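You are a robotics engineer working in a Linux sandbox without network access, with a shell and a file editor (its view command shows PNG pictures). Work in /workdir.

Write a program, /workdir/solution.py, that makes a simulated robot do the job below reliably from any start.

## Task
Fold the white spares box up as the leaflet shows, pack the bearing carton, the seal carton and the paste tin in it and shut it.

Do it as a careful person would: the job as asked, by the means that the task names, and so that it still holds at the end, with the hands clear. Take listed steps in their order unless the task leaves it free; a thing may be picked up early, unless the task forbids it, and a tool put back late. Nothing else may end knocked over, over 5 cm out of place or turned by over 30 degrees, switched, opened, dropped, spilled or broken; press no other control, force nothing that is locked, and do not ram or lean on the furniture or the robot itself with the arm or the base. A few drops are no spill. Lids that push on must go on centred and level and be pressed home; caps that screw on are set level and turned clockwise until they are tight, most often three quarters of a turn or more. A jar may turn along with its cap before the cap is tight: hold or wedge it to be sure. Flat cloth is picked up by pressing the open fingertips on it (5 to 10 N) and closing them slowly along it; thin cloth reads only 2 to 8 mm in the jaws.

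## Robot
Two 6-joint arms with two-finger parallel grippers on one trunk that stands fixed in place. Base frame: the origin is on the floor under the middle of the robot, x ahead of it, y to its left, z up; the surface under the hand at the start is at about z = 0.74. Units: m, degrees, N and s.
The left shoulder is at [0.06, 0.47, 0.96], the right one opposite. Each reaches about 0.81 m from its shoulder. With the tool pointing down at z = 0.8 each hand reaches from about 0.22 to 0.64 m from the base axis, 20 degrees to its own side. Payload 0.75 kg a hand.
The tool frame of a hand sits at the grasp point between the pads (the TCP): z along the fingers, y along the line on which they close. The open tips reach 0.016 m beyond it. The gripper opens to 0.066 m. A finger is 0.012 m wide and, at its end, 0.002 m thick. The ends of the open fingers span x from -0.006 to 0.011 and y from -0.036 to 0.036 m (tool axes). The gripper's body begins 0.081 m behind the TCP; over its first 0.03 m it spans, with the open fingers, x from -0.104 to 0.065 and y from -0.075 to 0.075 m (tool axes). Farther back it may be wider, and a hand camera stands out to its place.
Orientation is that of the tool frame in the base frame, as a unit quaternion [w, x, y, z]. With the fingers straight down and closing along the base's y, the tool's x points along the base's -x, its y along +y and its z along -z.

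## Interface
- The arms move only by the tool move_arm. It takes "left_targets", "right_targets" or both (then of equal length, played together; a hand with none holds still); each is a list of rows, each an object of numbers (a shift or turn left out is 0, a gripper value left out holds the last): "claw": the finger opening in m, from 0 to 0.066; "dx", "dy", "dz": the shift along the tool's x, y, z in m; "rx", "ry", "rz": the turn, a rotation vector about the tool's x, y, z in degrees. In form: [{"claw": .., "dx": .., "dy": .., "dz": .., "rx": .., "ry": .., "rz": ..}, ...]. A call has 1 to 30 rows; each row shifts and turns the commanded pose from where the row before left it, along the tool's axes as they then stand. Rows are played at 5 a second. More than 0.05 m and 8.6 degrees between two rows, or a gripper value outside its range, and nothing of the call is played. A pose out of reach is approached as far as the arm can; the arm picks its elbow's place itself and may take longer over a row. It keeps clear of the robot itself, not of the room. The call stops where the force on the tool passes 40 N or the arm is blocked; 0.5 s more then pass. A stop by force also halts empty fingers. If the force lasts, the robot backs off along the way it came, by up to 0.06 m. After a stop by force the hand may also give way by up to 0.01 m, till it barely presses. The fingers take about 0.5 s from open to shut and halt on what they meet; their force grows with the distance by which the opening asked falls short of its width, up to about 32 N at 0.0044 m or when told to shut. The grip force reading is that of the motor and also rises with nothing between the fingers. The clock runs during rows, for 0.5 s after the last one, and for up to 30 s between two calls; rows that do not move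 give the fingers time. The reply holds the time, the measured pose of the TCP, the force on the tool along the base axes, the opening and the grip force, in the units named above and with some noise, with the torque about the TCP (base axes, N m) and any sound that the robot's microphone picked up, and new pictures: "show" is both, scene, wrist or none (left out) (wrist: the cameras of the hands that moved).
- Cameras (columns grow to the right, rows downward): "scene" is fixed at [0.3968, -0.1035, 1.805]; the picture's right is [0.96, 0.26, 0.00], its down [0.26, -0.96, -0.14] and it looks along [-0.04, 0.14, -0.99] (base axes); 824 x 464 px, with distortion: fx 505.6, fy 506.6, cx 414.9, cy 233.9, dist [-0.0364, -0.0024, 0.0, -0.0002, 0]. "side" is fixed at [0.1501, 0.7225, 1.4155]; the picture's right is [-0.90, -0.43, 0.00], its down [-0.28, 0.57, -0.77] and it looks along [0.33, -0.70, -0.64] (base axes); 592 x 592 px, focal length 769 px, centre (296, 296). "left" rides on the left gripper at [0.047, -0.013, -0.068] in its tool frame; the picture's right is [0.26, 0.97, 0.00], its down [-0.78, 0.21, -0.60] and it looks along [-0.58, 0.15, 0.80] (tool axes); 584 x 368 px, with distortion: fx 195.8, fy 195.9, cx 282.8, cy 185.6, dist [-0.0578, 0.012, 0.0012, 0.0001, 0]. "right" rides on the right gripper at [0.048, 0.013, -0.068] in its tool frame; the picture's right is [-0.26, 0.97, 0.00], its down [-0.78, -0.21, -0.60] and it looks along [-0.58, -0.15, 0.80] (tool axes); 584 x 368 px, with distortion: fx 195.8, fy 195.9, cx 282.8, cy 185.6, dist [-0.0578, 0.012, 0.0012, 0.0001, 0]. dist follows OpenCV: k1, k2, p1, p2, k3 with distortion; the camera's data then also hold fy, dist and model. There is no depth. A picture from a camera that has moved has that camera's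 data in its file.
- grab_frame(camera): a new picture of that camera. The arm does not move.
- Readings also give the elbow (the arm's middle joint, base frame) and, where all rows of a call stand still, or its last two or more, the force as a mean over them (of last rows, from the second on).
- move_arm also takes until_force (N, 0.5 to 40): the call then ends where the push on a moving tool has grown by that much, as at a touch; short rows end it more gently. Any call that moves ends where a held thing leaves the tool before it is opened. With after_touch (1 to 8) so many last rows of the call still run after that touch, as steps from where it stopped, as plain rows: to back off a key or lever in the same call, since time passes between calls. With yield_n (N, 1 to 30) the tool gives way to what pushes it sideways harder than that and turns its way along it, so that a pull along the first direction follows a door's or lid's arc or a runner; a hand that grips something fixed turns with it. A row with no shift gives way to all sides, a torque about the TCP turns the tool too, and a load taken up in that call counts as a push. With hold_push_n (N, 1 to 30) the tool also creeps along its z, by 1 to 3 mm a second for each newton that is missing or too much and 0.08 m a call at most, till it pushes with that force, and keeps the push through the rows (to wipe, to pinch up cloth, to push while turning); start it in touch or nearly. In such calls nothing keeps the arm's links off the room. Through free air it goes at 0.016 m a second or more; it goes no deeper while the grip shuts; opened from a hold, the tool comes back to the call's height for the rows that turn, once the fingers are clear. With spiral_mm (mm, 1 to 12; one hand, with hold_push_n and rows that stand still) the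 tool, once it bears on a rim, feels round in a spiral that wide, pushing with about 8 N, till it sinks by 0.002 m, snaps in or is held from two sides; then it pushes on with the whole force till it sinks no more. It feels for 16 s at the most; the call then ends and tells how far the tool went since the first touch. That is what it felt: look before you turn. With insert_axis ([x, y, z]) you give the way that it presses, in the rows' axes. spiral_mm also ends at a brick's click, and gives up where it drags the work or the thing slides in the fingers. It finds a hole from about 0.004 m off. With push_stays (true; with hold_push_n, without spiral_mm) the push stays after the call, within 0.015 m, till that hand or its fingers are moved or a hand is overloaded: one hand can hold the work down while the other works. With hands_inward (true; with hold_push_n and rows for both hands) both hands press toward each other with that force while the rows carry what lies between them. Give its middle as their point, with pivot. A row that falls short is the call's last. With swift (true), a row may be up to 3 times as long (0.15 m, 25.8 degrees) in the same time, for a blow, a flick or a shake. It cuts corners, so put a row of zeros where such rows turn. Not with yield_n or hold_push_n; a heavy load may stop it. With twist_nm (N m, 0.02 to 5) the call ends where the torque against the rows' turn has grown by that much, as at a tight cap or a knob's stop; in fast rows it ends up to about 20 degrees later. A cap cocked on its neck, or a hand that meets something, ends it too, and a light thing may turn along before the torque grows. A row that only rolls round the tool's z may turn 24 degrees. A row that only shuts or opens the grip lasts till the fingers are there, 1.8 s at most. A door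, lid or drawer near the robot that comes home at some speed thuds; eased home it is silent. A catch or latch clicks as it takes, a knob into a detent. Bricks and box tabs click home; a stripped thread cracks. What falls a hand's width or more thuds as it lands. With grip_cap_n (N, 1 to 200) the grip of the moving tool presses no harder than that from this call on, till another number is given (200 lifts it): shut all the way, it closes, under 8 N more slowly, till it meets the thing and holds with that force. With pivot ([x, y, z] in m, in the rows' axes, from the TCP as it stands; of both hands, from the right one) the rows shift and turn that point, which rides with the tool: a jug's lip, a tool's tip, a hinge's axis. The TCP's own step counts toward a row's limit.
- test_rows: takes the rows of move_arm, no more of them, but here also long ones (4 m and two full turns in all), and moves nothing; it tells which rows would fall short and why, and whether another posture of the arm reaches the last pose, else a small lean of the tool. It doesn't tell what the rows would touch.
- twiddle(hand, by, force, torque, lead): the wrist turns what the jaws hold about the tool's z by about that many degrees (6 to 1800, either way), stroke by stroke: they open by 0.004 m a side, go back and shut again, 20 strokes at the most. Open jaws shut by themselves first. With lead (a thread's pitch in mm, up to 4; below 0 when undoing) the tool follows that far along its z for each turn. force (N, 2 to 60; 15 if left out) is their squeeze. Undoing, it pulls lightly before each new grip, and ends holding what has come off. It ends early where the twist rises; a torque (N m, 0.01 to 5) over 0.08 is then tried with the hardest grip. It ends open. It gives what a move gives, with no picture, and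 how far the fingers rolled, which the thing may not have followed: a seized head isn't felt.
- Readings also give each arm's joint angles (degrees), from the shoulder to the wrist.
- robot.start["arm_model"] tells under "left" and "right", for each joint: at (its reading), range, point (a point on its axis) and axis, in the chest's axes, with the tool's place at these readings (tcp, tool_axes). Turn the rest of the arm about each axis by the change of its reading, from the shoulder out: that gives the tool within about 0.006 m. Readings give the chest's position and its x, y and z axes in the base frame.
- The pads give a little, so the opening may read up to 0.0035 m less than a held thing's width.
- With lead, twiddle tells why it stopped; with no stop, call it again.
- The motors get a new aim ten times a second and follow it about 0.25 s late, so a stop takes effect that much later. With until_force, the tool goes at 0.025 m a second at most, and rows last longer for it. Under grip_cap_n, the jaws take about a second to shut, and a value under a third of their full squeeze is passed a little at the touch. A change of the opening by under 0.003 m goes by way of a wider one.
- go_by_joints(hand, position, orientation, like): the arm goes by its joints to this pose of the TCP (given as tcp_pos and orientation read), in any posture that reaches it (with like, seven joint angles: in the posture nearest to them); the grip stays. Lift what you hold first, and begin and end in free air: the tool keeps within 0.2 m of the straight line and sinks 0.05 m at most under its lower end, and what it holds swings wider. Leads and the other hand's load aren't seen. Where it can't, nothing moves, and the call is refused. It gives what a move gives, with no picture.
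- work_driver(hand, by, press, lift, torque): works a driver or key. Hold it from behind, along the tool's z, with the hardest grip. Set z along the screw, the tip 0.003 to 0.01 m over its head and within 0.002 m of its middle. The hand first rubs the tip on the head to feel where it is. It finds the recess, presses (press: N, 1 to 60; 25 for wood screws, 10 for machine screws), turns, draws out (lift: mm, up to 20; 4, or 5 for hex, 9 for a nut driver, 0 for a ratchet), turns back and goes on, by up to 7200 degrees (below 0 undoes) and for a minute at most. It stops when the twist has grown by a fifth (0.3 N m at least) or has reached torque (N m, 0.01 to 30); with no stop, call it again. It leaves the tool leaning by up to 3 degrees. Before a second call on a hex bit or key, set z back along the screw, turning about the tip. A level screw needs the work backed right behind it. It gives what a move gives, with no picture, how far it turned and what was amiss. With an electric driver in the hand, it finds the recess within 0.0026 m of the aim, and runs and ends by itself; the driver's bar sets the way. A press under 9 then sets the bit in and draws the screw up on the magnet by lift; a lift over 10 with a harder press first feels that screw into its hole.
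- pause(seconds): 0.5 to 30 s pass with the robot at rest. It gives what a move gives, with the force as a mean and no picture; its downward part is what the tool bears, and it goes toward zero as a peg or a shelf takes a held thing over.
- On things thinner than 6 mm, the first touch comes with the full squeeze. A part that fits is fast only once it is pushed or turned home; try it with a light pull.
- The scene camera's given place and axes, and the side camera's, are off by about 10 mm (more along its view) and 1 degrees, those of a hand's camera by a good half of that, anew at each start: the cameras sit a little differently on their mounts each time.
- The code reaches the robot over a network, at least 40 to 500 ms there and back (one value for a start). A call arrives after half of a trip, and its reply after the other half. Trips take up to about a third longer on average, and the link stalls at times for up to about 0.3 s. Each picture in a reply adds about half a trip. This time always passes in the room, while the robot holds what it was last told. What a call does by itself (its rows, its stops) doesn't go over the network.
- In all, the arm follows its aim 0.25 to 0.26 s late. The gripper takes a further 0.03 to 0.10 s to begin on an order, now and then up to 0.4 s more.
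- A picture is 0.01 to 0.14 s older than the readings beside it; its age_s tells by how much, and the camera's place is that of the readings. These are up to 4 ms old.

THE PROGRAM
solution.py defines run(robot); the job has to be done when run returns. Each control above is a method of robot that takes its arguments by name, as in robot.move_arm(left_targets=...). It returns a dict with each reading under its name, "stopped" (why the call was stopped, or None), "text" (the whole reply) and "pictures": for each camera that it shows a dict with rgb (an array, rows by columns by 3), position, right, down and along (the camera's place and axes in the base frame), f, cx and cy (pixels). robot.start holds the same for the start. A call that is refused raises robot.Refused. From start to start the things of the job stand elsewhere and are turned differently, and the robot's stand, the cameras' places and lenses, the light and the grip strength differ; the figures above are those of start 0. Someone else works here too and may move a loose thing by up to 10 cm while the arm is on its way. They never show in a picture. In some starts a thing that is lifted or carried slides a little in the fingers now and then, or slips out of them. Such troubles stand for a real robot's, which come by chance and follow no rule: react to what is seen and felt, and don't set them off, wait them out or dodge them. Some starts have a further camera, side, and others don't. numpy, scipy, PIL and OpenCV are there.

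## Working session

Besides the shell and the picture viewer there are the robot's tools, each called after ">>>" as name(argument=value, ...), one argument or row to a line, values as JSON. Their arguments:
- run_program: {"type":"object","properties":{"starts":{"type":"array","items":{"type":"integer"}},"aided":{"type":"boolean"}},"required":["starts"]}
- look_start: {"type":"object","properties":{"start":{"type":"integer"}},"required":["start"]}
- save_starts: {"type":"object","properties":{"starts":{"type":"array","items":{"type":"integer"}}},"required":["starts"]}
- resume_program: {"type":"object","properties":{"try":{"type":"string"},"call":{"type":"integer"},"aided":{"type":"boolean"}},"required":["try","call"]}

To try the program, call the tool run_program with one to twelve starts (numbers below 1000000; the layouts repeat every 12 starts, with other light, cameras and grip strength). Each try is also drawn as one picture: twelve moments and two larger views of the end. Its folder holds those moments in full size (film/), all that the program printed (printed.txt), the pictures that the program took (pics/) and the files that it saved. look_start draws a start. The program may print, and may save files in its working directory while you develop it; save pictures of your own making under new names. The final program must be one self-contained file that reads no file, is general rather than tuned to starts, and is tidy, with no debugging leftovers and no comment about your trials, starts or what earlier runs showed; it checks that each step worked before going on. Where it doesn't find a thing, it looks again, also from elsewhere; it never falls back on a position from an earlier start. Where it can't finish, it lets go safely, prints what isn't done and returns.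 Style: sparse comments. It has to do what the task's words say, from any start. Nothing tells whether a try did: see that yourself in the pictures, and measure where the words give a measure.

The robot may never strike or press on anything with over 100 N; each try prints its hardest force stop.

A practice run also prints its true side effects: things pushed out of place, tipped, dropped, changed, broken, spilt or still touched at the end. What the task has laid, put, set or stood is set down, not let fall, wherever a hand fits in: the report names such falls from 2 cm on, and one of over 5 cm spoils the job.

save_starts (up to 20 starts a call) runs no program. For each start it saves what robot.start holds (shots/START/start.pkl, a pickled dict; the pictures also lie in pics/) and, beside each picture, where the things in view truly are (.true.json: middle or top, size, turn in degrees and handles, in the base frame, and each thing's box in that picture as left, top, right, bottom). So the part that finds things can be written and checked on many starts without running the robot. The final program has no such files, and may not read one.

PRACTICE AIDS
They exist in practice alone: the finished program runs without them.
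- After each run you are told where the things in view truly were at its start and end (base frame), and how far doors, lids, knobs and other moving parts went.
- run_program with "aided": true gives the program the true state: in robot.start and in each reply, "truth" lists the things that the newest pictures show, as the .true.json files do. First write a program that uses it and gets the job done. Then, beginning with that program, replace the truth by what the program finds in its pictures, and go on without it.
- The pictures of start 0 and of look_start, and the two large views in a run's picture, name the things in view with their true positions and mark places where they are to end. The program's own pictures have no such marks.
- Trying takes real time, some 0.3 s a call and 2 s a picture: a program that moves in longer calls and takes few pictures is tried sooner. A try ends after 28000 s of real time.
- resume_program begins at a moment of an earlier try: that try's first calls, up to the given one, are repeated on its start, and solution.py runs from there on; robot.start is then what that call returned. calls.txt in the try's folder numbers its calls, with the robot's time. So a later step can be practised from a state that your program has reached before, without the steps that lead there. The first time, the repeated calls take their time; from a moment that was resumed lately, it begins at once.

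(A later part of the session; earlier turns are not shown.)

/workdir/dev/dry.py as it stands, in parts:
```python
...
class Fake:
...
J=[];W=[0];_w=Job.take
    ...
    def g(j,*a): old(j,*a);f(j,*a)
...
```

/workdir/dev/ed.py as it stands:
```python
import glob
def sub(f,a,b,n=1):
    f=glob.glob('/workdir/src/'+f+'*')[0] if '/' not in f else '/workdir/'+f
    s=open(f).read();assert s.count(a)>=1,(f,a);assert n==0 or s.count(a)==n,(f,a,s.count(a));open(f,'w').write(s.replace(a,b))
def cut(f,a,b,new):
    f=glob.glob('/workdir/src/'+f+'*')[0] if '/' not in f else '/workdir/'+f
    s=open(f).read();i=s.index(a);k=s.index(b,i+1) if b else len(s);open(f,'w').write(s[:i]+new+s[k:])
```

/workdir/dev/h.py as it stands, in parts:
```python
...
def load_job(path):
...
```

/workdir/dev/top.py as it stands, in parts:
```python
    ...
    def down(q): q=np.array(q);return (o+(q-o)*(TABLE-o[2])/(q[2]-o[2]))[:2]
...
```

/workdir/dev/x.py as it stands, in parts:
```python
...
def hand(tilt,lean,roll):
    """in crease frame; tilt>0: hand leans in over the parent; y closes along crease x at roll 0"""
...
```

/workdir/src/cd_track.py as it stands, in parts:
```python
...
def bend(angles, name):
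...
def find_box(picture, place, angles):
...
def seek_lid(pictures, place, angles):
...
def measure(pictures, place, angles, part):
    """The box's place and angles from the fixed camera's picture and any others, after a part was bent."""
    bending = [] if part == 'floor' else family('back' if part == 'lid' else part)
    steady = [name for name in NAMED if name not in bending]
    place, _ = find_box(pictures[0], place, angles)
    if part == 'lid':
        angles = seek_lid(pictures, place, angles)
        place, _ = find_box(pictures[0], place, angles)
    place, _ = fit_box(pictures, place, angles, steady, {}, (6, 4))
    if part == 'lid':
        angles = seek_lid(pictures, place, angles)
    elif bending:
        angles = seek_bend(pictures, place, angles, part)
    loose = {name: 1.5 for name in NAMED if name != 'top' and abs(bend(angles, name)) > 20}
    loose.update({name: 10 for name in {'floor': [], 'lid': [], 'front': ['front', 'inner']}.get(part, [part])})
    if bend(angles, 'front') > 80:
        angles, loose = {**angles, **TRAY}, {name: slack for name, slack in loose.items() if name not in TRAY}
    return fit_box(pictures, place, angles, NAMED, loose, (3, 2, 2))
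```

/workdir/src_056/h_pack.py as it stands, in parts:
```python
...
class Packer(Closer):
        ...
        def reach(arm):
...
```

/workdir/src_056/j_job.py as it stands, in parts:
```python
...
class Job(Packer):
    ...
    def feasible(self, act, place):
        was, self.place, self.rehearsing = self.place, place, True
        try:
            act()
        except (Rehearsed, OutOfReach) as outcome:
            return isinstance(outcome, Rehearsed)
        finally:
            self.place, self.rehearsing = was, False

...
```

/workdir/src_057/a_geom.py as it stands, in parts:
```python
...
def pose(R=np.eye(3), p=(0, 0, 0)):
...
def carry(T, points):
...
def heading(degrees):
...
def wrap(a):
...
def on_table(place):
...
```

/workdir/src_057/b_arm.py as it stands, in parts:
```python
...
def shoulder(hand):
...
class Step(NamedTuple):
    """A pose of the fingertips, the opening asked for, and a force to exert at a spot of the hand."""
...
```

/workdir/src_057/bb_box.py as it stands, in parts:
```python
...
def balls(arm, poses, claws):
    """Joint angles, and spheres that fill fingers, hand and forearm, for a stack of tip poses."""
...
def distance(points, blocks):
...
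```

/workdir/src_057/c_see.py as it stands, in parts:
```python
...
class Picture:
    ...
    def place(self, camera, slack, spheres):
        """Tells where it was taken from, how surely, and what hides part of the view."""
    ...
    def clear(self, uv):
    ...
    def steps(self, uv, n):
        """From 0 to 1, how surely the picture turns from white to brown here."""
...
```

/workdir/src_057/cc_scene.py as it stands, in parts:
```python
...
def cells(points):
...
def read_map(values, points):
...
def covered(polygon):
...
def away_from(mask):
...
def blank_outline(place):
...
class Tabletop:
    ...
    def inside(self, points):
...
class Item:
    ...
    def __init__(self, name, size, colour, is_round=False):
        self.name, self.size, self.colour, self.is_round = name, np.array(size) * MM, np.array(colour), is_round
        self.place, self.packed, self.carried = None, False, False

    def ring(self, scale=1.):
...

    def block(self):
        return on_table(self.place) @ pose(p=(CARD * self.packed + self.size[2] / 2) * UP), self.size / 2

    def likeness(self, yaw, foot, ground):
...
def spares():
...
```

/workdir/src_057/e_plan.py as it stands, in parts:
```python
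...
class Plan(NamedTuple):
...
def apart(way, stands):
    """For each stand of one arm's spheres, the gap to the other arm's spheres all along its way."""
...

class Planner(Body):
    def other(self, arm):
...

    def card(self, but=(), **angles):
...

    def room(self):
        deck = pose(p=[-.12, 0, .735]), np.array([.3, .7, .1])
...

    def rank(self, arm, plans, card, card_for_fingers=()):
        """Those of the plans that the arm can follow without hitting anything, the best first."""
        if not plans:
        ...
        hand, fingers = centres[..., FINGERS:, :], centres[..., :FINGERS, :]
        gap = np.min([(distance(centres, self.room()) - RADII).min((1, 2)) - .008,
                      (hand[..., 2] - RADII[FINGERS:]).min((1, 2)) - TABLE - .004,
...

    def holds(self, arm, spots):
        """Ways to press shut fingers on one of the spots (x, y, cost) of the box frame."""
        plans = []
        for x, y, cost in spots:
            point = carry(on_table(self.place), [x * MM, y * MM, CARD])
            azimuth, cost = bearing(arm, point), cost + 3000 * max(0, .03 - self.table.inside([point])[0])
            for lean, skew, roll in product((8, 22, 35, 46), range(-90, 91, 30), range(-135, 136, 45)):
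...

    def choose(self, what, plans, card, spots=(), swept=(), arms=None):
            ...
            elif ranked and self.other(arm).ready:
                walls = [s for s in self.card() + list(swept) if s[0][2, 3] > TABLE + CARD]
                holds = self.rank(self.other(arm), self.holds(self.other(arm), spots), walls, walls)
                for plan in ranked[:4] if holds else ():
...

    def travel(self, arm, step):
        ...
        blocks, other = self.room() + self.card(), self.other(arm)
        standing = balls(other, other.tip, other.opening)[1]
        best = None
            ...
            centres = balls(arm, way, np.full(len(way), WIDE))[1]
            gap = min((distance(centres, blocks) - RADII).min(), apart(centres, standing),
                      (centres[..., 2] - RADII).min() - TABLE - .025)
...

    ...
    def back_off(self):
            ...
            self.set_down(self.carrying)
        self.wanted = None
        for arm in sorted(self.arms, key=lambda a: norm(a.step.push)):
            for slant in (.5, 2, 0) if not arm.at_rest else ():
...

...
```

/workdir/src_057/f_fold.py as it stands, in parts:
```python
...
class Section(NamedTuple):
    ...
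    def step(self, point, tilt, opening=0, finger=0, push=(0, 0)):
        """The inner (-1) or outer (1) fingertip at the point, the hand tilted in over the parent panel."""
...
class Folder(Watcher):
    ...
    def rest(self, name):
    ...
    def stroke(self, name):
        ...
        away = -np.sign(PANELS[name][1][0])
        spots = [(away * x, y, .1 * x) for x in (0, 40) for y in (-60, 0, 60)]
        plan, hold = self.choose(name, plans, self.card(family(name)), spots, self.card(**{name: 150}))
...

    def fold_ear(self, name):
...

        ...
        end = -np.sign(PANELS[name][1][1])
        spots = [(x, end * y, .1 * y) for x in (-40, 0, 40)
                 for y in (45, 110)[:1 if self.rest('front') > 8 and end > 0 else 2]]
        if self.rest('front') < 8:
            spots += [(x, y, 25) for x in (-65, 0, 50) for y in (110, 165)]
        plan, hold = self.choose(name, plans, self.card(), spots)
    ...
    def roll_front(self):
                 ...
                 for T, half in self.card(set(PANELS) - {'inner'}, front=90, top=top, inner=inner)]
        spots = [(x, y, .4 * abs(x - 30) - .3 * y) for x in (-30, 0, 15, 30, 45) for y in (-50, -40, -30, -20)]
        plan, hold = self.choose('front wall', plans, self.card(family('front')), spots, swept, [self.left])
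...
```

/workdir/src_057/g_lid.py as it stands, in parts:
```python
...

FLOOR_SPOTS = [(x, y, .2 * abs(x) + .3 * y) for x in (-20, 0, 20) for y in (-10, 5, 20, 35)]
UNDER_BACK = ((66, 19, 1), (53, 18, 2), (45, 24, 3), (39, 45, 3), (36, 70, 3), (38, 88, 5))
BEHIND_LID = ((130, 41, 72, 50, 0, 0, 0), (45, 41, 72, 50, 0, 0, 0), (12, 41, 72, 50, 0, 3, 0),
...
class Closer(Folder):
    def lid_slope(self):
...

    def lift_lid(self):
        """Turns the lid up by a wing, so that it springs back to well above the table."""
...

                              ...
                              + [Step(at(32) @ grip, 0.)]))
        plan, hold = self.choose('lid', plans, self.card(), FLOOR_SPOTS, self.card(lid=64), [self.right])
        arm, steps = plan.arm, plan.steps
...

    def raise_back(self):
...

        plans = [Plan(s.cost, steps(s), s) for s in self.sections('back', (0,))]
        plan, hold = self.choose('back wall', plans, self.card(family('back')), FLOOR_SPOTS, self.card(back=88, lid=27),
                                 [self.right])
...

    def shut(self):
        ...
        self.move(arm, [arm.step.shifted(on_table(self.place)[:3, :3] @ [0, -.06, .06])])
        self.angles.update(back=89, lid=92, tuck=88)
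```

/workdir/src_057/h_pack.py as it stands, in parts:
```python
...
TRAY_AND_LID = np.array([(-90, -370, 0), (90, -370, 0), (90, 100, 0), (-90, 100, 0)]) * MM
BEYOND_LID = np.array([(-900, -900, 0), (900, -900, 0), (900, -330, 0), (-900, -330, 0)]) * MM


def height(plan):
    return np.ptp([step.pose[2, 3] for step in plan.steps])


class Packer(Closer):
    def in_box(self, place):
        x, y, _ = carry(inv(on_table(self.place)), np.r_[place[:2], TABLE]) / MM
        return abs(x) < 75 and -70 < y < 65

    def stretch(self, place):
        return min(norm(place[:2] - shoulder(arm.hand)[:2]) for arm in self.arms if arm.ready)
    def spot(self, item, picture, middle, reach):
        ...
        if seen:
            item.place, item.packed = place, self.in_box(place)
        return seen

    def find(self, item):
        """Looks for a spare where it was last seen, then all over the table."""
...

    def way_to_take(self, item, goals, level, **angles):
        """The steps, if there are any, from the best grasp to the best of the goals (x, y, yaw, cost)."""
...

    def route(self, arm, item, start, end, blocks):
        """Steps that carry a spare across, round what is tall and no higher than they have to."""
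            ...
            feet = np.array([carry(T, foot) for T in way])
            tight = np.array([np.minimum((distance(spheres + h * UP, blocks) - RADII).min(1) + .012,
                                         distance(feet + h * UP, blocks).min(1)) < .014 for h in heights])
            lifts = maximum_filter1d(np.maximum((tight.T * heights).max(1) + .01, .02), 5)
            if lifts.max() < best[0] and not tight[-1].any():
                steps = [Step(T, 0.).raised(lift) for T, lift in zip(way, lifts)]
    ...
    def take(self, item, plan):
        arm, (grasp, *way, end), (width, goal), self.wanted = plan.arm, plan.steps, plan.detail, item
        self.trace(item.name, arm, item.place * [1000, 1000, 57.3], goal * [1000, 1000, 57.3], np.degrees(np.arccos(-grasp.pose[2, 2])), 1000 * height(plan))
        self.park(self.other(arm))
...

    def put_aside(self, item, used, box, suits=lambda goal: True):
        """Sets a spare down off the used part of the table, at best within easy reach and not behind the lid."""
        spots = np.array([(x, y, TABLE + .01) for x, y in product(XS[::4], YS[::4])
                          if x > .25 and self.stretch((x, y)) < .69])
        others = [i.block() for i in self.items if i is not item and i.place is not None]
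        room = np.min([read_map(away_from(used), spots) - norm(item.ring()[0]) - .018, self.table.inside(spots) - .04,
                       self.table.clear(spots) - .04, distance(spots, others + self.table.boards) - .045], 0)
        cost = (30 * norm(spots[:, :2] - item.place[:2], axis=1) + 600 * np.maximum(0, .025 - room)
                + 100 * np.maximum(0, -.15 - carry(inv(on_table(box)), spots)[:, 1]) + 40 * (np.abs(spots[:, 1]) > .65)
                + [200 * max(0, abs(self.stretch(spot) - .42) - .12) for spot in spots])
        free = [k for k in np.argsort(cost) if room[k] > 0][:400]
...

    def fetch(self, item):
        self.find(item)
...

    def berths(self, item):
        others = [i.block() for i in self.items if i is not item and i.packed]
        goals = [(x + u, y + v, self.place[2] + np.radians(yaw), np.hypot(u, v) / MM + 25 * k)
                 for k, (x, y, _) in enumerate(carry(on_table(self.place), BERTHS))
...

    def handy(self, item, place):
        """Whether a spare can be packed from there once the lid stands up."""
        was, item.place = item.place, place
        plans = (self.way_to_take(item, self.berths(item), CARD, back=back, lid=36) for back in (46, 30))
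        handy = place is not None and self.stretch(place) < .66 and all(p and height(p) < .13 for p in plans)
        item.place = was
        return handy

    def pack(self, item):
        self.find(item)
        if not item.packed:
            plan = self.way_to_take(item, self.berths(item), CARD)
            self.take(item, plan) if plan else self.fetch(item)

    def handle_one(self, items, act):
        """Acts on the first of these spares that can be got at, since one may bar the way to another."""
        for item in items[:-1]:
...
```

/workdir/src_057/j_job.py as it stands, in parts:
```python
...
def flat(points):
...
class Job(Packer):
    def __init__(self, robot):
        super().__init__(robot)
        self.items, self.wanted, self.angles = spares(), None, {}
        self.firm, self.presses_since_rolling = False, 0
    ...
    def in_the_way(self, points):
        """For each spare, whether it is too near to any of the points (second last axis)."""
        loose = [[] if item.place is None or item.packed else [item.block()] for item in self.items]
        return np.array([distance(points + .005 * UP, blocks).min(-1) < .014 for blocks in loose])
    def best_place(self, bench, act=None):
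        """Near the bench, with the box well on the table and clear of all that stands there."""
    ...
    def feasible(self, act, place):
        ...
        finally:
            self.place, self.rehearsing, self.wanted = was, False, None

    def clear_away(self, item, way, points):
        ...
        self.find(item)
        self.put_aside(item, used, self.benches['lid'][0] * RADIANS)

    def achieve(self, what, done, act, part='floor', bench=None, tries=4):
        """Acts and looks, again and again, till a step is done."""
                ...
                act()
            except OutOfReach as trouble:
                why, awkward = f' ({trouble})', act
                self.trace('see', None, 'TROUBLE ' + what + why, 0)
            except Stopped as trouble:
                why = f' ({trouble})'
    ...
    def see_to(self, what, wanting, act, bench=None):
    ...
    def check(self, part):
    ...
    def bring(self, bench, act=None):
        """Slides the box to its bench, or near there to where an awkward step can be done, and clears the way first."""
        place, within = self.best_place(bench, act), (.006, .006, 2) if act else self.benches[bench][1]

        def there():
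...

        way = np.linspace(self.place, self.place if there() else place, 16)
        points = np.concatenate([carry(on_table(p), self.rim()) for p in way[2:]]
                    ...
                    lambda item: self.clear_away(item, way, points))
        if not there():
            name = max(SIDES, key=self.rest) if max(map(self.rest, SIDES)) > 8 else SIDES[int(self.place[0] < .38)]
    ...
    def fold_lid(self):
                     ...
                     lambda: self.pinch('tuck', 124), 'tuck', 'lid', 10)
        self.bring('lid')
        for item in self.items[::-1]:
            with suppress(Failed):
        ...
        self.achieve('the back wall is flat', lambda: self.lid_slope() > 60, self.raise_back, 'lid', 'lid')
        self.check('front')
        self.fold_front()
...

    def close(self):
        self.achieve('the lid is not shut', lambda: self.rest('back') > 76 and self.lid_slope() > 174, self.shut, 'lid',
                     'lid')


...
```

```bash
cd /workdir && dev/py - <<'EOF'
from ed import *
sub('h_p','''BEYOND_LID = np.array([(-900, -900, 0), (900, -900, 0), (900, -330, 0), (-900, -330, 0)]) * MM


def height(plan):
    return np.ptp([step.pose[2, 3] for step in plan.steps])
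''','')
sub('h_p','''    def in_box(self, place):
        x, y, _ = carry(inv(on_table(self.place)), np.r_[place[:2], TABLE]) / MM
        return abs(x) < 75 and -70 < y < 65

''','')
sub('h_p','''            item.place, item.packed = place, self.in_box(place)
''','''            item.place, item.berth = place, inv(on_table(self.place)) @ on_table(place)
            item.packed = abs(item.berth[0, 3]) < .075 and -.055 < item.berth[1, 3] < .065
''')
cut('h_p','    def way_to_take(','    def route(','''    def grasps(self, item):
        """The best grasps at each lean of each hand. Only if there are no others may they brush the leaflet."""
        def leaning(lean):
            for more, roll, play in product(range(0, 360, 20 if item.is_round else 90), (0, 180), (.022, .012)):
                R, width = aim(np.degrees(item.place[2]) + more, lean, roll), item.size[0 if more % 180 else 1]
                tip = np.r_[item.place[:2] + .007 * R[:2, 2], TABLE + .0035 + .005 * heading(lean)[1]]
                yield Plan(.3 * lean - 900 * play + 30 * (width > item.size[1]),
                           [Step(pose(R, tip), min(WIDE, width + play))], width)

        for brush in (0, .012, .024):
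            room = self.room(item, brush)
            found = [grasp for arm, lean in product(self.arms, range(0, 49, 8)) if arm.ready
                     for grasp in self.rank(arm, list(leaning(lean)), self.card(), standing(self.card()), room)[:4]]
            if found:
                break
        return found

    def way_to_take(self, item, goals, level):
        """The steps, if there are any, from the best grasp to the best of the goals (x, y, yaw, cost)."""
        found, card, room, grasps = [], self.card(), self.room(item), self.grasps(item)
        for arm in self.arms:
            plans = []
            for grasp, (*goal, cost) in product([g for g in grasps if g.arm is arm], goals):
                T = pose(p=level * UP) @ on_table(goal) @ inv(on_table(item.place)) @ grasp.steps[0].pose
                plans.append(Plan(grasp.cost + cost + abs(wrap(goal[2] - item.place[2])),
                                  [Step(T, min(WIDE, grasp.detail + .011))], (grasp, np.array(goal))))
            found += self.rank(arm, plans, card, standing(card), room)[:30:6]
        blocks = [(T, half + .007) for T, half in room] + standing(card)
        for plan in sorted(found, key=lambda p: p.cost):
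            grasp, goal = plan.detail
            way = self.route(plan.arm, item, grasp.steps[0], plan.steps[0], blocks)
            if way:
                return plan._replace(steps=grasp.steps + way + plan.steps, detail=(grasp.detail, goal))

''')
sub('h_p','''            tight = np.array([np.minimum((distance(spheres + h * UP, blocks) - RADII).min(1) + .012,
                                         distance(feet + h * UP, blocks).min(1)) < .014 for h in heights])
            lifts = maximum_filter1d(np.maximum((tight.T * heights).max(1) + .01, .02), 5)
''','''            tight = np.array([((distance(spheres + h * UP, blocks) - RADII).min(1) < .002)
                              | (distance(feet + h * UP, blocks).min(1) < .014)
                              | (feet[..., 2].min(1) + h < TABLE + .036) for h in heights])
            lifts = maximum_filter1d((tight.T * heights).max(1) + .01, 5)
''')
sub('h_p',', 1000 * height(plan))',', 1000 * np.ptp([s.pose[2, 3] for s in plan.steps]))')
cut('h_p','    def put_aside(','        spots = ','''    def put_aside(self, item, used, suits=lambda goal: True):
        """Sets a spare down off the blank and the used part of the table, at best within easy reach."""
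''')
sub('h_p','''        others = [i.block() for i in self.items if i is not item and i.place is not None]
        room = np.min([read_map(away_from(used), spots) - norm(item.ring()[0]) - .018, self.table.inside(spots) - .04,
                       self.table.clear(spots) - .04, distance(spots, others + self.table.boards) - .045], 0)
''','''        room = np.min([read_map(away_from(used), spots) - norm(item.ring()[0]) - .018, self.table.inside(spots) - .04,
                       self.table.clear(spots) - .04,
                       distance(spots, self.spares_but(item) + self.table.boards) - .045], 0)
''')
sub('h_p','''                + 100 * np.maximum(0, -.15 - carry(inv(on_table(box)), spots)[:, 1]) + 40 * (np.abs(spots[:, 1]) > .65)
                + [200''','''                + 40 * (np.abs(spots[:, 1]) > .65) + [200''')
sub('h_p','off the blank and the used part','off the used part')
cut('h_p','    def fetch(','    def berths(','')
sub('h_p','''        others = [i.block() for i in self.items if i is not item and i.packed]
''','''        others = self.spares_but(item)
''')
cut('h_p','    def handy(','    def handle_one(','''    def handy(self, item, place):
        was, item.place = item.place, place
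        plan, item.place = self.way_to_take(item, self.berths(item), CARD), was
        return plan is not None

    def pack(self, item):
        """Puts a spare into the box or, failing that, to a place from which it can be packed."""
        self.find(item)
        if not item.packed:
            plan = self.way_to_take(item, self.berths(item), CARD)
            if plan:
                return self.take(item, plan)
            self.put_aside(item, covered(cells(carry(on_table(self.place), TRAY_AND_LID))),
                           lambda goal: self.handy(item, goal))

''')
sub('cc_','self.place, self.packed, self.carried = None, False, False','self.place, self.berth, self.packed, self.carried = None, None, False, False')
sub('cc_','''    def block(self):
        return on_table(self.place) @ pose(p=(CARD * self.packed + self.size[2] / 2) * UP), self.size / 2
''','''    def block(self, box):
        """The room that it takes up. Once it is packed, it rides with the box."""
        stand = on_table(box) @ self.berth @ pose(p=CARD * UP) if self.packed else on_table(self.place)
        return stand @ pose(p=self.size[2] / 2 * UP), self.size / 2
''')
cut('e_p','    def room(self):','        """Those of','''    def spares_but(self, wanted):
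        return [item.block(self.place) for item in self.items if item.place is not None and item is not wanted]

    def room(self, wanted=None, brush=0):
        deck = pose(p=[-.12, 0, .735]), np.array([.3, .7, .1])
        return ([deck] + [(T, half - brush) for T, half in self.table.boards]
                + [(T, half - .007) for T, half in self.spares_but(wanted)])

    def rank(self, arm, plans, card, card_for_fingers=(), room=None):
''')
sub('e_p','distance(centres, self.room()) - RADII','distance(centres, room or self.room()) - RADII')
sub('e_p','''                walls = [s for s in self.card() + list(swept) if s[0][2, 3] > TABLE + CARD]
''','''                walls = standing(self.card() + list(swept))
''')
sub('e_p','''class Planner(Body):''','''def standing(card):
    return [(T, half) for T, half in card if T[2, 3] > TABLE + CARD]


class Planner(Body):''')
sub('e_p','''        standing = balls(other''','''        waiting = balls(other''')
sub('e_p','apart(centres, standing)','apart(centres, waiting)')
sub('e_p','''        self.wanted = None
''','')
sub('e_p','''        """Ways to press shut fingers on one of the spots (x, y, cost) of the box frame."""
        plans = []
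        for x, y, cost in spots:
            point = carry(on_table(self.place), [x * MM, y * MM, CARD])
''','''        """Ways to press shut fingers on one of the spots (x, y, height over the card, cost) of the box frame."""
        plans = []
        for *spot, cost in spots:
            point = carry(on_table(self.place), np.array(spot) * MM + CARD * UP)
''')
sub('f_','(away * x, y, .1 * x)','(away * x, y, 0, .1 * x)')
sub('f_','(x, end * y, .1 * y)','(x, end * y, 0, .1 * y)')
sub('f_','(x, y, 25)','(x, y, 0, 25)')
sub('f_','(x, y, .4 * abs','(x, y, 0, .4 * abs')
cut('g_','FLOOR_SPOTS =','UNDER_BACK','')
sub('g_','''    def lift_lid(self):''','''    def tops(self):
        """Spots on the packed spares, by which the box can be held down."""
        tops = [(item.berth[:3, 3] + item.size[2] * UP) / MM for item in self.items]
        return [(x, y, z, .2 * abs(x) + .5 * abs(y - 10)) for x, y, z in tops]

    def lift_lid(self):''')
sub('g_','FLOOR_SPOTS, self.card(lid=64)','self.tops(), self.card(lid=64)')
sub('g_','FLOOR_SPOTS, self.card(back','self.tops(), self.card(back')
sub('cd_','''    place, _ = find_box(pictures[0], place, angles)
    if part == 'lid':
        angles = seek_lid(pictures, place, angles)
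        place,''','''    place, _ = find_box(pictures[0], place, angles)
    if part == 'lid' or bend(angles, 'lid') + bend(angles, 'back') > 10:
        angles = seek_lid(pictures, place, angles)
        place,''')
sub('j_','self.items, self.wanted, self.angles = spares(), None, {}','self.items, self.angles = spares(), {}')
sub('j_','[item.block()]','[item.block(self.place)]')
sub('j_','self.place, self.rehearsing, self.wanted = was, False, None','self.place, self.rehearsing = was, False')
sub('j_',"self.put_aside(item, used, self.benches['lid'][0] * RADIANS)","self.put_aside(item, used)")
sub('j_','''            except OutOfReach as trouble:
''','''            except OutOfReach as trouble:
                if awkward and not bench:
                    raise
''')
cut('j_','        way = np.linspace(self.place, self.place if','        if not there():','''        def way():
            return np.linspace(self.place, self.place if there() else place, 16)

        def swept():
            frames = [on_table(p) for p in way()[2:]]
            return np.concatenate([carry(B, self.rim()) for B in frames] + [carry(frames[-1], flat(FINGER_ROOM[bench]))])

        with suppress(OutOfReach):
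            self.see_to('a spare is in the way', lambda: list(compress(self.items, self.in_the_way(swept()))),
                        lambda item: self.clear_away(item, way(), swept()))
''')
cut('j_',"        self.bring('lid')\n","        self.check('front')",'')
sub('j_','''    def close(self):
        self.achieve('the lid is not shut', lambda: self.rest('back') > 76 and self.lid_slope() > 174, self.shut, 'lid',
                     'lid')
''','''    def close(self):
        self.achieve('the lid is not shut', lambda: self.rest('back') > 76 and self.lid_slope() > 174, self.work_lid,
                     'lid', 'lid', 10)
''')
sub('g_','''        self.angles.update(back=89, lid=92, tuck=88)
''','''        self.angles.update(back=89, lid=92, tuck=88)

    def work_lid(self):
        (self.shut if self.lid_slope() > 60 else self.raise_back if self.lid_slope() > 10 else self.lift_lid)()
''')
EOF
grep -n "wanted\|\.block(" src/*.py dev/dry.py; cat dev/dry.py dev/dryall
```

```text
src/e_plan.py:54:    def spares_but(self, wanted):
src/e_plan.py:55:        return [item.block(self.place) for item in self.items if item.place is not None and item is not wanted]
src/e_plan.py:57:    def room(self, wanted=None, brush=0):
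src/e_plan.py:60:                + [(T, half - .007) for T, half in self.spares_but(wanted)])
src/h_pack.py:114:        arm, (grasp, *way, end), (width, goal), self.wanted = plan.arm, plan.steps, plan.detail, item
src/h_pack.py:138:        self.carrying, self.wanted, item.place = None, None, goal
src/j_job.py:132:        loose = [[] if item.place is None or item.packed else [item.block(self.place)] for item in self.items]
dev/dry.py:16:            r.update({h+'_orientation':[1,0,0,0],h+'_joint angles':np.insert(d,2,0),h+'_tcp_pos':forward(h,q)[:3,3],h+'_opening':max(s.c[h],W[0] if J and J[0].wanted else 0),h+'_contact_force':[0,0,0],h+'_moment':[0,0,0],h+'_gripper_force':0})
"""dry run on a kinematic stub"""
import sys,json,glob
sys.path.insert(0,'/workdir/dev')
from h import *
import h
from u import load
class Fake:
    Refused=RuntimeError
    def __init__(s,i):
        s.s,s.things=load(i)
        s.T={h:forward(h,parked(h)) for h in SIDE};s.q={h:parked(h) for h in SIDE};s.c={h:WIDE for h in SIDE};s.t=0;s.start=s.reply()
    def reply(s):
        r=dict(t=s.t,text='t:',stopped=None,pictures=s.s['pictures'])
        for h in SIDE:
            q=s.q[h];d=np.degrees(q);d[[0,3,5]]*=-SIDE[h]
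            r.update({h+'_orientation':[1,0,0,0],h+'_joint angles':np.insert(d,2,0),h+'_tcp_pos':forward(h,q)[:3,3],h+'_opening':max(s.c[h],W[0] if J and J[0].wanted else 0),h+'_contact_force':[0,0,0],h+'_moment':[0,0,0],h+'_gripper_force':0})
        return r
    def follow(s,h):
        c=inverse(h,s.T[h]);m,w=drag(c);s.q[h]=np.clip(s.q[h],c+m-w,c+m+w)
        if (np.any(c<LOW-.04) or np.any(c>HIGH+.04)) and s.t>s.__dict__.get('lt',-9)+5: s.lt=s.t;print('LIMIT',h,np.degrees(c),[f.name for f in traceback.extract_stack()][4:-3])
    def move_arm(s,**k):
        for h in SIDE:
            for w in k.get(h+'_targets',[]):
                s.T[h]=s.T[h]@pose(turn(np.radians([w.get(a,0) for a in('rx','ry','rz')])),[w.get(a,0) for a in('dx','dy','dz')]);s.c[h]=w.get('claw',s.c[h]);s.t+=.2;s.follow(h)
        s.t+=.8
        return s.reply()
    def go_by_joints(s,hand,position,orientation,like):
        s.T[hand]=pose(Rotation.from_quat(np.roll(orientation,-1)).as_matrix(),position);s.follow(hand);s.t+=1.5;return s.reply()
    def grab_frame(s,camera): return s.reply()
    def pause(s,seconds): return s.reply()
J=[];W=[0];_w=Job.take
def w(j,i,p): W[0]=p.detail[0];return _w(j,i,p)
Job.take=w
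def fake(fn,f):
    old=getattr(Job,fn)
    def g(j,*a): old(j,*a);f(j,*a)
    setattr(Job,fn,g)
Job.measure=lambda j,p,parts:print('=>',ints(j.place*[1e3,1e3,57.3]),end=' ') or (1,99);Job.stayed=lambda j,p:True
_t=Job.trace;Job.trace=lambda j,n,a,*m,**k:_t(j,n,a,*m) if m else None
def cal(j,arm):
    J[:]=[j];arm.ready=True;p=Picture(j.robot.r.s['pictures'][arm.hand]);s=j.robot.r.s
    arm.mount=inv(pose(Rotation.from_quat(np.roll(s[arm.hand+'_orientation'],-1)).as_matrix(),s[arm.hand+'_tcp_pos'])@TIP)@p.given
Job.calibrate=cal
def spot(j,item,*a):
    if item.place is None:
        t=j.robot.r.things.get(item.name) or next(load(k)[1][item.name] for k in range(N%12,36,12) if item.name in load(k)[1]);item.place=np.r_[t['centre'][:2],np.radians(t['yaw'])]
    item.packed=j.in_box(item.place);return True
Job.spot=spot
fake('pinch',lambda j,n,*g:j.angles.update({n:{10:14,38:30,70:70}.get(j.angles[n],95)}))
fake('stroke',lambda j,n:j.angles.update({n:88,**{e:-38 for e in family(n)[1:]}}))
fake('fold_ear',lambda j,n:j.angles.update({n:93}))
fake('roll_front',lambda j:(j.angles.update(front=90,top=90,inner=90),setattr(j,'clicks',2)))
fake('shut',lambda j:j.angles.update(back=90,lid=90))
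fake('slide',lambda j,p:setattr(j,'place',p))
N=int(sys.argv[1].split('start')[1].split('/')[0]);j0=load_job(sys.argv[1])
def begin(robot):
    j=Job(Spy(robot));j.__dict__.update(j0.__dict__);J[:]=[j];j.note(robot.start)
    for a in j.arms: j.jump(a,parked(a.hand))
    if 'benches' not in j.__dict__:
        from cal4 import pic
        p=pic('/workdir/runs/044_start%d/pics/003_scene.png'%N);p.pose=j.scene_pose;Job.spot=Packer.spot;j.take_stock(p);Job.spot=spot
        j.benches=min(BENCHES, key=lambda benches: norm(benches['sides'][0][:2] - j.place[:2]))
    if os.environ.get('MAP'):
        d=glob.glob('/workdir/runs/%s'%sys.argv[1].split('/')[0])[0];n=int(sys.argv[1].split('/')[1])
        fs=[f for f in sorted(glob.glob(d+'/pics/0[0-9][0-9]_scene.png')) if int(f[-13:-10])<76]
        fs=[f for k,f in enumerate(fs) if os.path.exists(f[:-13]+'%03d_left.png'%(int(f[-13:-10])+1))and k>2][:1]+fs;k=fs.index(fs[0],1)
        j.take_stock([Picture(dict(json.load(open(f[:-3]+'json')),rgb=cv2.imread(f)[...,::-1].copy())) for f in fs[k:k+3][::-1]])
    return j
h.begin=begin
main(Fake(N%12))
#!/bin/bash
cd /workdir; run=$1; shift
printf '%s\n' "$@" | xargs -P2 -I{} bash -c "c=\$(ls runs/${run}_start{}/ck | head -1); MAP=$MAP timeout 400 dev/py dev/dry.py ${run}_start{}/\${c%.ck} > my/dry_{}.txt 2>&1"
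for s in "$@"; do echo "== $s"; grep -E 'carton|tin|slide|TROUBLE|DONE|FAILED|CRASH|Error' my/dry_$s.txt | sed 's/ carton//;s/paste //;s/:.*=>.*//;s/LIMIT.*/LIMIT/;s/ Sn88.*//' | cut -c1-100 | tr '\n' ';'; echo; done
```

```bash
cd /workdir && dev/py - <<'EOF'
from ed import *
sub('h_p','arm, (grasp, *way, end), (width, goal), self.wanted = plan.arm, plan.steps, plan.detail, item','arm, (grasp, *way, end), (width, goal) = plan.arm, plan.steps, plan.detail')
sub('h_p','self.carrying, self.wanted, item.place = None, None, goal','self.carrying, item.place = None, goal')
sub('j_','''        place, within = self.best_place(bench, act), (.006, .006, 2) if act else self.benches[bench][1]
''','''        place = self.place if act and self.feasible(act, self.place) else self.best_place(bench, act)
        within = (.006, .006, 2) if act else self.benches[bench][1]
''')
sub('dev/dry.py','W[0] if J and J[0].wanted else 0','W[0]')
sub('dev/dry.py','W[0]=p.detail[0];return _w(j,i,p)','W[0]=p.detail[0]*(not j.rehearsing);_w(j,i,p);W[0]=0')
sub('dev/dry.py','    item.packed=j.in_box(item.place);return True','    item.berth=inv(on_table(j.place))@on_table(item.place);item.packed=abs(item.berth[0,3])<.075 and -.055<item.berth[1,3]<.065;return True')
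EOF
dev/dryall 057 104 116 119 128 131 140 143 152 155 164; dev/dryall 050 60 63 66 67 70
```

```text
== 104
5 bearing R 463,10,234 640,-262,534 24 40;33 seal R 514,-50,-6 640,-166,24 32 40;60 tin R 377,-26,0 608,-86,30 32 40;126 slide R 390,-170,-20;482 slide R 425,-120,-10;649 tin R 608,-86,30 419,-160,260 32 82;676 seal R 640,-166,24 394,-95,-10 24 72;703 bearing R 640,-262,534 465,-106,170 24 73;DONE n=847 t=1684 real=38 cpu=37;
== 116
5 bearing R 464,9,234 640,-262,534 24 40;33 seal R 514,-53,-6 640,-166,24 32 40;60 tin R 378,-29,0 608,-86,30 32 40;124 slide R 390,-170,-20;472 slide R 425,-120,-10;638 tin R 608,-86,30 419,-160,260 32 82;665 seal R 640,-166,24 394,-95,-10 24 72;692 bearing R 640,-262,534 465,-106,170 24 73;DONE n=836 t=1646 real=39 cpu=39;
== 119
5 seal R 354,-45,213 368,-598,213 0 40;92 slide R 370,-170,-26;272 TROUBLE an ear is not in (no arm can get at the back ear-) 0.00 ; => 370,-170,-26 ;278 slide R 395,-185,-26;318 slide R 375,-175,-26;360 bearing R 484,36,210 560,-278,240 32 60;510 slide R 425,-130,-10;676 tin R 653,-192,0 419,-165,290 32 72;703 seal R 368,-598,213 394,-105,170 0 73;732 bearing R 560,-278,240 465,-121,170 0 73;DONE n=873 t=1767 real=44 cpu=44;
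== 128
5 bearing R 460,11,234 640,-262,534 24 40;33 seal R 511,-49,-6 640,-166,24 32 40;60 tin R 374,-26,0 608,-86,30 32 40;124 slide R 390,-160,-20;481 slide R 425,-120,-10;648 tin R 608,-86,30 419,-160,260 32 82;675 seal R 640,-166,24 394,-95,-10 24 72;702 bearing R 640,-262,534 465,-106,170 24 73;DONE n=846 t=1692 real=38 cpu=38;
== 131
5 bearing R 499,23,209 384,-598,239 32 60;35 seal R 368,-52,213 416,-694,213 0 60;124 slide R 380,-170,-20;361 slide R 366,-160,-29;413 slide R 410,-140,-15;662 tin R 632,-157,0 401,-175,255 24 72;689 seal R 416,-694,213 381,-113,165 0 73;718 bearing R 384,-598,239 451,-134,165 0 73;DONE n=858 t=1742 real=36 cpu=36;
== 140
5 bearing R 461,12,234 640,-262,534 24 40;33 seal R 511,-49,-6 640,-166,24 32 40;60 tin R 375,-26,0 608,-86,30 32 40;124 slide R 390,-160,-20;481 slide R 425,-120,-10;648 tin R 608,-86,30 419,-160,260 32 82;675 seal R 640,-166,24 394,-95,-10 24 72;702 bearing R 640,-262,534 465,-106,170 24 73;DONE n=846 t=1692 real=41 cpu=41;
== 143
5 bearing R 491,32,209 368,-614,209 32 60;35 seal R 359,-47,213 272,-646,213 8 40;102 slide R 380,-160,-26;448 slide R 425,-130,-10;615 tin R 627,-145,0 419,-165,260 24 72;642 seal R 272,-646,213 389,-110,170 8 73;671 bearing R 368,-614,209 465,-121,170 0 73;DONE n=813 t=1654 real=38 cpu=38;
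== 152
5 bearing R 463,12,234 640,-262,534 24 40;33 seal R 514,-49,-6 640,-166,24 32 40;60 tin R 377,-26,0 608,-86,30 32 40;124 slide R 390,-160,-20;473 slide R 425,-120,-10;641 tin R 608,-86,30 419,-160,260 32 82;668 seal R 640,-166,24 394,-95,-10 24 72;695 bearing R 640,-262,534 465,-106,170 24 73;DONE n=839 t=1653 real=36 cpu=36;
== 155
5 bearing R 491,28,209 368,-598,239 32 60;34 seal R 360,-49,212 256,-598,542 8 40;100 slide R 380,-160,-26;446 slide R 425,-130,-10;612 tin R 628,-149,0 419,-165,260 24 72;639 seal R 256,-598,542 389,-110,170 8 73;668 bearing R 368,-598,239 465,-121,170 0 73;DONE n=810 t=1646 real=35 cpu=35;
== 164
5 bearing R 456,15,236 640,-246,536 24 40;32 seal R 508,-45,-5 640,-166,26 32 40;59 tin R 370,-24,0 608,-86,30 32 40;125 slide R 390,-170,-26;474 slide R 425,-120,-10;642 tin R 608,-86,30 419,-160,260 32 82;669 seal R 640,-166,26 394,-95,-10 24 72;696 bearing R 640,-246,536 465,-106,170 24 73;DONE n=839 t=1690 real=38 cpu=38;
== 60
45 slide R 405,-35,3;111 slide L 382,-25,3;262 slide L 405,-25,3;547 tin L 338,236,0 407,-61,273 24 72;575 seal L 563,340,209 369,-13,183 8 73;603 bearing L 418,275,332 441,-2,93 16 73;DONE n=746 t=1522 real=31 cpu=31;
== 63
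49 slide R 405,-35,3;117 slide L 382,-35,3;270 seal L 468,200,174 464,282,174 0 40;293 slide L 405,-25,3;583 tin L 325,275,0 407,-61,243 24 72;611 seal L 464,282,174 364,-8,183 0 73;639 bearing L 563,267,117 436,-2,93 16 73;DONE n=787 t=1607 real=40 cpu=40;
== 66
94 slide R 382,-25,3;246 slide L 405,-25,3;533 tin L 384,260,0 407,-61,243 24 72;561 seal L 557,227,336 374,-8,3 8 73;589 bearing L 434,347,95 441,-2,93 16 73;DONE n=733 t=1482 real=42 cpu=42;
== 67
48 slide R 405,-35,3;112 slide L 382,-25,3;262 slide L 405,-35,3;553 tin L 527,243,0 407,-71,273 24 82;582 seal L 438,228,200 369,-23,183 16 73;610 bearing L 336,281,104 441,-12,273 24 82;DONE n=754 t=1533 real=38 cpu=38;
== 70
98 slide R 382,-25,3;252 slide L 405,-25,3;542 tin L 309,227,0 407,-61,273 24 72;569 seal L 349,297,5 369,-8,3 0 73;597 bearing L 527,220,9 441,-2,273 16 82;DONE n=741 t=1520 real=33 cpu=33;
```

```bash
cd /workdir && cat > /tmp/m.py <<'EOF'
from h import *
ims=[]
for r in ('057_start131/0062','057_start104/0063','050_start60/','050_start66/'):
    j=load_job(r);t=j.table
    im=np.zeros(t.depth.shape+(3,),np.uint8)+40
    im[t.depth>0]=(90,130,160);im[t.depth>.04]=(110,150,180);im[t.depth>.14]=(140,180,210);im[t.clutter]=(0,0,200)
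    for T,h in t.boards:
        c=carry(T,np.array(list(product((-1,1),repeat=3)))*h);cv2.polylines(im,[cv2.convexHull(np.int32(cells(c)))],1,(255,0,0))
    for b,(p,_) in j.benches.items(): cv2.polylines(im,[np.int32(cells(blank_outline(p*RADIANS)))],1,(255,255,255))
    for p in ((.416,-.694),(.384,-.598),(.272,-.646),(.64,-.262),(.608,-.086)): cv2.circle(im,tuple(np.int32(cells(p)).tolist()),5,(0,255,0),1)
    for hd in('left','right'):
        for rr in (.3,.69): cv2.circle(im,tuple(np.int32(cells(shoulder(hd))).tolist()),int(rr/CELL),(0,255,255),1)
    ims.append(cv2.resize(im.transpose(1,0,2)[::-1,::-1],None,fx=1.5,fy=1.5,interpolation=0))
cv2.imwrite('/workdir/my/a.png',np.vstack([np.hstack(ims[:2]),np.hstack(ims[2:])]))
EOF
dev/py /tmp/m.py
```

```text
(no output)
```

View /workdir/my/a.png

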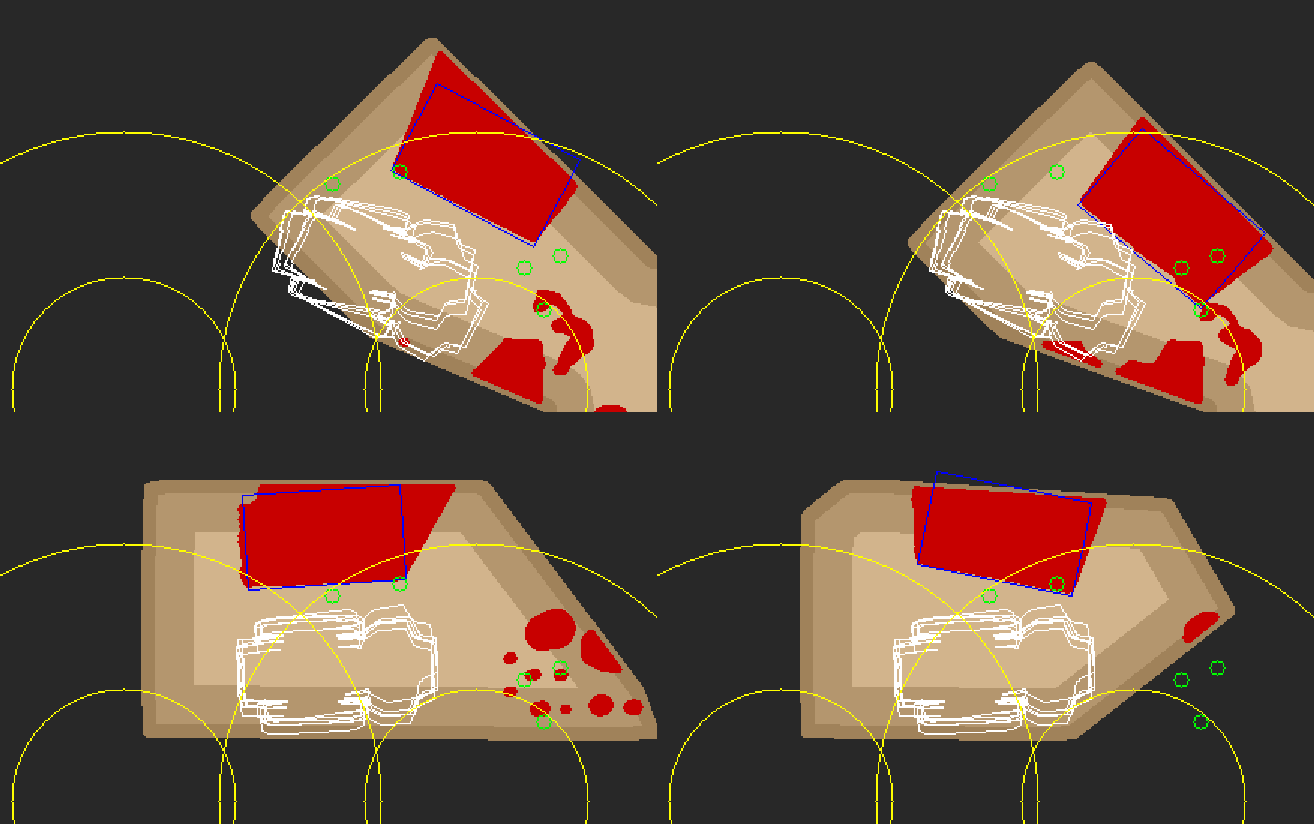

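```bash
cd /workdir; grep -E "tuck R" runs/057_start119/log.txt | grep -o "K[0-9]*.*" ; grep -E "wing- R" runs/057_start104/log.txt | grep -o "=>.*"
```

```text
K14 0.73/94 (ck 1151) 
=> 434,-121,-11 Wn16 0.76/63 (ck 829) 
=> 443,-123,-11 Wn38 0.75/59 (ck 849) 
=> 450,-125,-11 Wn66 0.72/51 (ck 871) 
```

```bash
cd /workdir && ls runs/057_start119/ck | grep "^11"; ls runs/057_start104/ck | grep "^08"; grep -A4 -E "^871 " runs/057_start104/log.txt | cut -c1-300
```

```text
1115.ck
1131.ck
1151.ck
1174.ck
1183.ck
1192.ck
0808.ck
0829.ck
0849.ck
0871.ck
0893.ck
871 wing- R -10,0,1 44 26,9,172: 66 o59 e-3,-1,0 F21 | 77 o53 e3,1,0 F18 | 82 o52 e2,0,-1 F23 | 91 o49 e4,1,-1 F23 | 95 o48 e4,1,-1 F29 | 164 o14 e2,2,1 F33 | 
   [884] stopped in row 4 (right hand): the force on the tool passed its limit at 40 N (the readings are from after the stop)

885 TROUBLE a lid wing is not up (an arm was stopped in row 4 (right hand): the force on the tool passed its limit at 40 N) 0.00 ; => 480,-125,-13 Wn93 0.71/63 (ck 893) 
896 paste tin 0.79 609,-89,0 err -1,-3,0; 
```

>>> resume_program(
  try="057_start119",
  call=1174,
  aided=true,
)

```text
start 119: the program ran to its end; ended at 2866 s after 234 calls; force stops 0; side effects: none; picture: runs/058_start119/film.png
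truly, at the start (base frame, m): white spares box middle [0.415, -0.267, 0.741], turned 136.0 degrees; bearing carton middle [0.502, 0.026, 0.749], turned -152.0 degrees; white spares box inside top [0.414, -0.268, 0.743], turned 136.0 degrees; seal carton middle [0.371, -0.051, 0.749], turned -148.0 degrees; paste tin middle [0.639, -0.153, 0.749], turned 106.0 degrees; white spares box back wall middle [0.34, -0.343, 0.741], turned to -0.0 degrees (shut 90.0, open 0.0); white spares box right back ear middle [0.26, -0.264, 0.741], turned to 0.0 degrees (shut 90.0, open 0.0); white spares box lid middle [0.269, -0.416, 0.741], turned to 0.0 degrees (shut 90.0, open 0.0); white spares box left back ear middle [0.42, -0.421, 0.741], turned to 0.0 degrees (shut 90.0, open 0.0); white spares box right side middle [0.335, -0.188, 0.741], turned to 0.0 degrees (shut 90.0, open 0.0); white spares box right lid wing middle [0.194, -0.347, 0.741], turned to 0.0 degrees (shut 90.0, open 0.0); white spares box left side middle [0.495, -0.345, 0.741], turned to 0.0 degrees (shut 90.0, open 0.0); white spares box left lid wing middle [0.339, -0.49, 0.741], turned to 0.0 degrees (shut 90.0, open 0.0); white spares box front wall middle [0.49, -0.19, 0.741], turned to -0.0 degrees (shut 90.0, open 0.0); white spares box lid flap middle [0.2, -0.486, 0.741], turned to 0.0 degrees (shut 90.0, open 0.0); white spares box right front ear middle [0.41, -0.111, 0.741], turned to -0.0 degrees (shut 90.0, open 0.0)
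truly, at the end (base frame, m): white spares box middle [0.44, -0.107, 0.741], turned 170.0 degrees; bearing carton middle [0.482, -0.095, 0.752], turned 170.0 degrees; white spares box inside top [0.439, -0.108, 0.743], turned 170.0 degrees; seal carton middle [0.406, -0.077, 0.752], turned 170.0 degrees; paste tin middle [0.435, -0.14, 0.752], turned 40.0 degrees; push cap middle [-0.01, -0.704, 0.746], turned -135.0 degrees
truly, parts that move: white spares box back wall turns from 90 (shut) to 0 (open) degrees: -0 at the start, -1.5 to 90.5 on the way, 88.6 at the end; white spares box right back ear turns from 90 (shut) to 0 (open) degrees: 0 at the start, -68.7 to 165.3 on the way, 89.5 at the end; white spares box lid turns from 90 (shut) to 0 (open) degrees: 0 at the start, -0.5 to 93.9 on the way, 93.9 at the end; white spares box left back ear turns from 90 (shut) to 0 (open) degrees: 0 at the start, -75.6 to 167 on the way, 89.5 at the end; white spares box right side turns from 90 (shut) to 0 (open) degrees: 0 at the start, 0 to 158.1 on the way, 89.6 at the end; white spares box right lid wing turns from 90 (shut) to 0 (open) degrees: 0 at the start, 0 to 169.9 on the way, 92.5 at the end; white spares box left side turns from 90 (shut) to 0 (open) degrees: 0 at the start, 0 to 160.6 on the way, 89.6 at the end; white spares box left lid wing turns from 90 (shut) to 0 (open) degrees: 0 at the start, 0 to 168.3 on the way, 91.4 at the end
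DONE n=1408 t=2865 real=300 cpu=20 Sn90 Sf90 Efn90 Eff90 Ebn90 Ebf90 F90 T84 I95 B89 L94 Wn92 Wf91 K86
```

>>> resume_program(
  try="057_start104",
  call=893,
  aided=true,
)

```text
start 104: the program ran to its end; ended at 2249 s after 321 calls; force stops 1, the hardest at 40 N; side effects: none; picture: runs/059_start104/film.png
truly, at the start (base frame, m): white spares box middle [0.392, -0.271, 0.741], turned 146.0 degrees; bearing carton middle [0.469, 0.014, 0.749], turned -126.0 degrees; white spares box inside top [0.391, -0.273, 0.743], turned 146.0 degrees; seal carton middle [0.519, -0.046, 0.749], turned -6.0 degrees; paste tin middle [0.382, -0.023, 0.749], turned 176.0 degrees; box leaflet middle [0.504, -0.549, 0.873], turned -131.0 degrees; white spares box left side middle [0.485, -0.334, 0.741], turned to 0.0 degrees (shut 90.0, open 0.0); white spares box left back ear middle [0.425, -0.422, 0.741], turned to 0.0 degrees (shut 90.0, open 0.0); white spares box back wall middle [0.332, -0.36, 0.741], turned to -0.0 degrees (shut 90.0, open 0.0); white spares box left front ear middle [0.545, -0.245, 0.741], turned to -0.0 degrees (shut 90.0, open 0.0); white spares box left lid wing middle [0.358, -0.504, 0.741], turned to 0.0 degrees (shut 90.0, open 0.0); white spares box lid middle [0.275, -0.445, 0.741], turned to 0.0 degrees (shut 90.0, open 0.0); white spares box front wall middle [0.452, -0.182, 0.741], turned to -0.0 degrees (shut 90.0, open 0.0); white spares box wall top middle [0.468, -0.158, 0.741], turned to -0.0 degrees (shut 90.0, open 0.0); white spares box right side middle [0.299, -0.209, 0.741], turned to 0.0 degrees (shut 90.0, open 0.0); white spares box right back ear middle [0.24, -0.297, 0.741], turned to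 0.0 degrees (shut 90.0, open 0.0)
truly, at the end (base frame, m): white spares box middle [0.424, -0.107, 0.741], turned 171.0 degrees; bearing carton middle [0.464, -0.089, 0.752], turned 171.0 degrees; white spares box inside top [0.424, -0.109, 0.743], turned 171.0 degrees; seal carton middle [0.39, -0.076, 0.752], turned -10.0 degrees; paste tin middle [0.417, -0.141, 0.752], turned 136.0 degrees; box leaflet middle [0.512, -0.556, 0.873], turned -132.0 degrees; white spares box back wall middle [0.411, -0.189, 0.767], turned to 87.7 degrees (shut 90.0, open 0.0); white spares box right back ear middle [0.354, -0.175, 0.767], turned to 89.6 degrees (shut 90.0, open 0.0); white spares box left back ear middle [0.469, -0.194, 0.767], turned to 89.6 degrees (shut 90.0, open 0.0); white spares box lid middle [0.423, -0.114, 0.789], turned to 94.8 degrees (shut 90.0, open 0.0); white spares box right lid wing middle [0.343, -0.099, 0.769], turned to 90.2 degrees (shut 90.0, open 0.0); white spares box right side middle [0.339, -0.093, 0.767], turned to 89.7 degrees (shut 90.0, open 0.0); white spares box left lid wing middle [0.504, -0.125, 0.769], turned to 92.3 degrees (shut 90.0, open 0.0)
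truly, parts that move: white spares box left side turns from 90 (shut) to 0 (open) degrees: 0 at the start, 0 to 162 on the way, 89.7 at the end; white spares box left back ear turns from 90 (shut) to 0 (open) degrees: 0 at the start, -78.9 to 166 on the way, 89.6 at the end; white spares box back wall turns from 90 (shut) to 0 (open) degrees: -0 at the start, -1.3 to 90.5 on the way, 87.7 at the end; white spares box left front ear turns from 90 (shut) to 0 (open) degrees: -0 at the start, -78.9 to 166.4 on the way, 89.6 at the end; white spares box left lid wing turns from 90 (shut) to 0 (open) degrees: 0 at the start, 0 to 170.8 on the way, 92.3 at the end; white spares box lid turns from 90 (shut) to 0 (open) degrees: 0 at the start, -0.4 to 94.8 on the way, 94.8 at the end; white spares box front wall turns from 90 (shut) to 0 (open) degrees: -0 at the start, -3 to 90.6 on the way, 89.4 at the end; white spares box wall top turns from 90 (shut) to 0 (open) degrees: -0 at the start, -0.5 to 90.3 on the way, 88.1 at the end
DONE n=1214 t=2248 real=348 cpu=18 Sn90 Sf90 Efn90 Eff90 Ebn90 Ebf90 F89 T88 I91 B88 L95 Wn90 Wf92 K85
```

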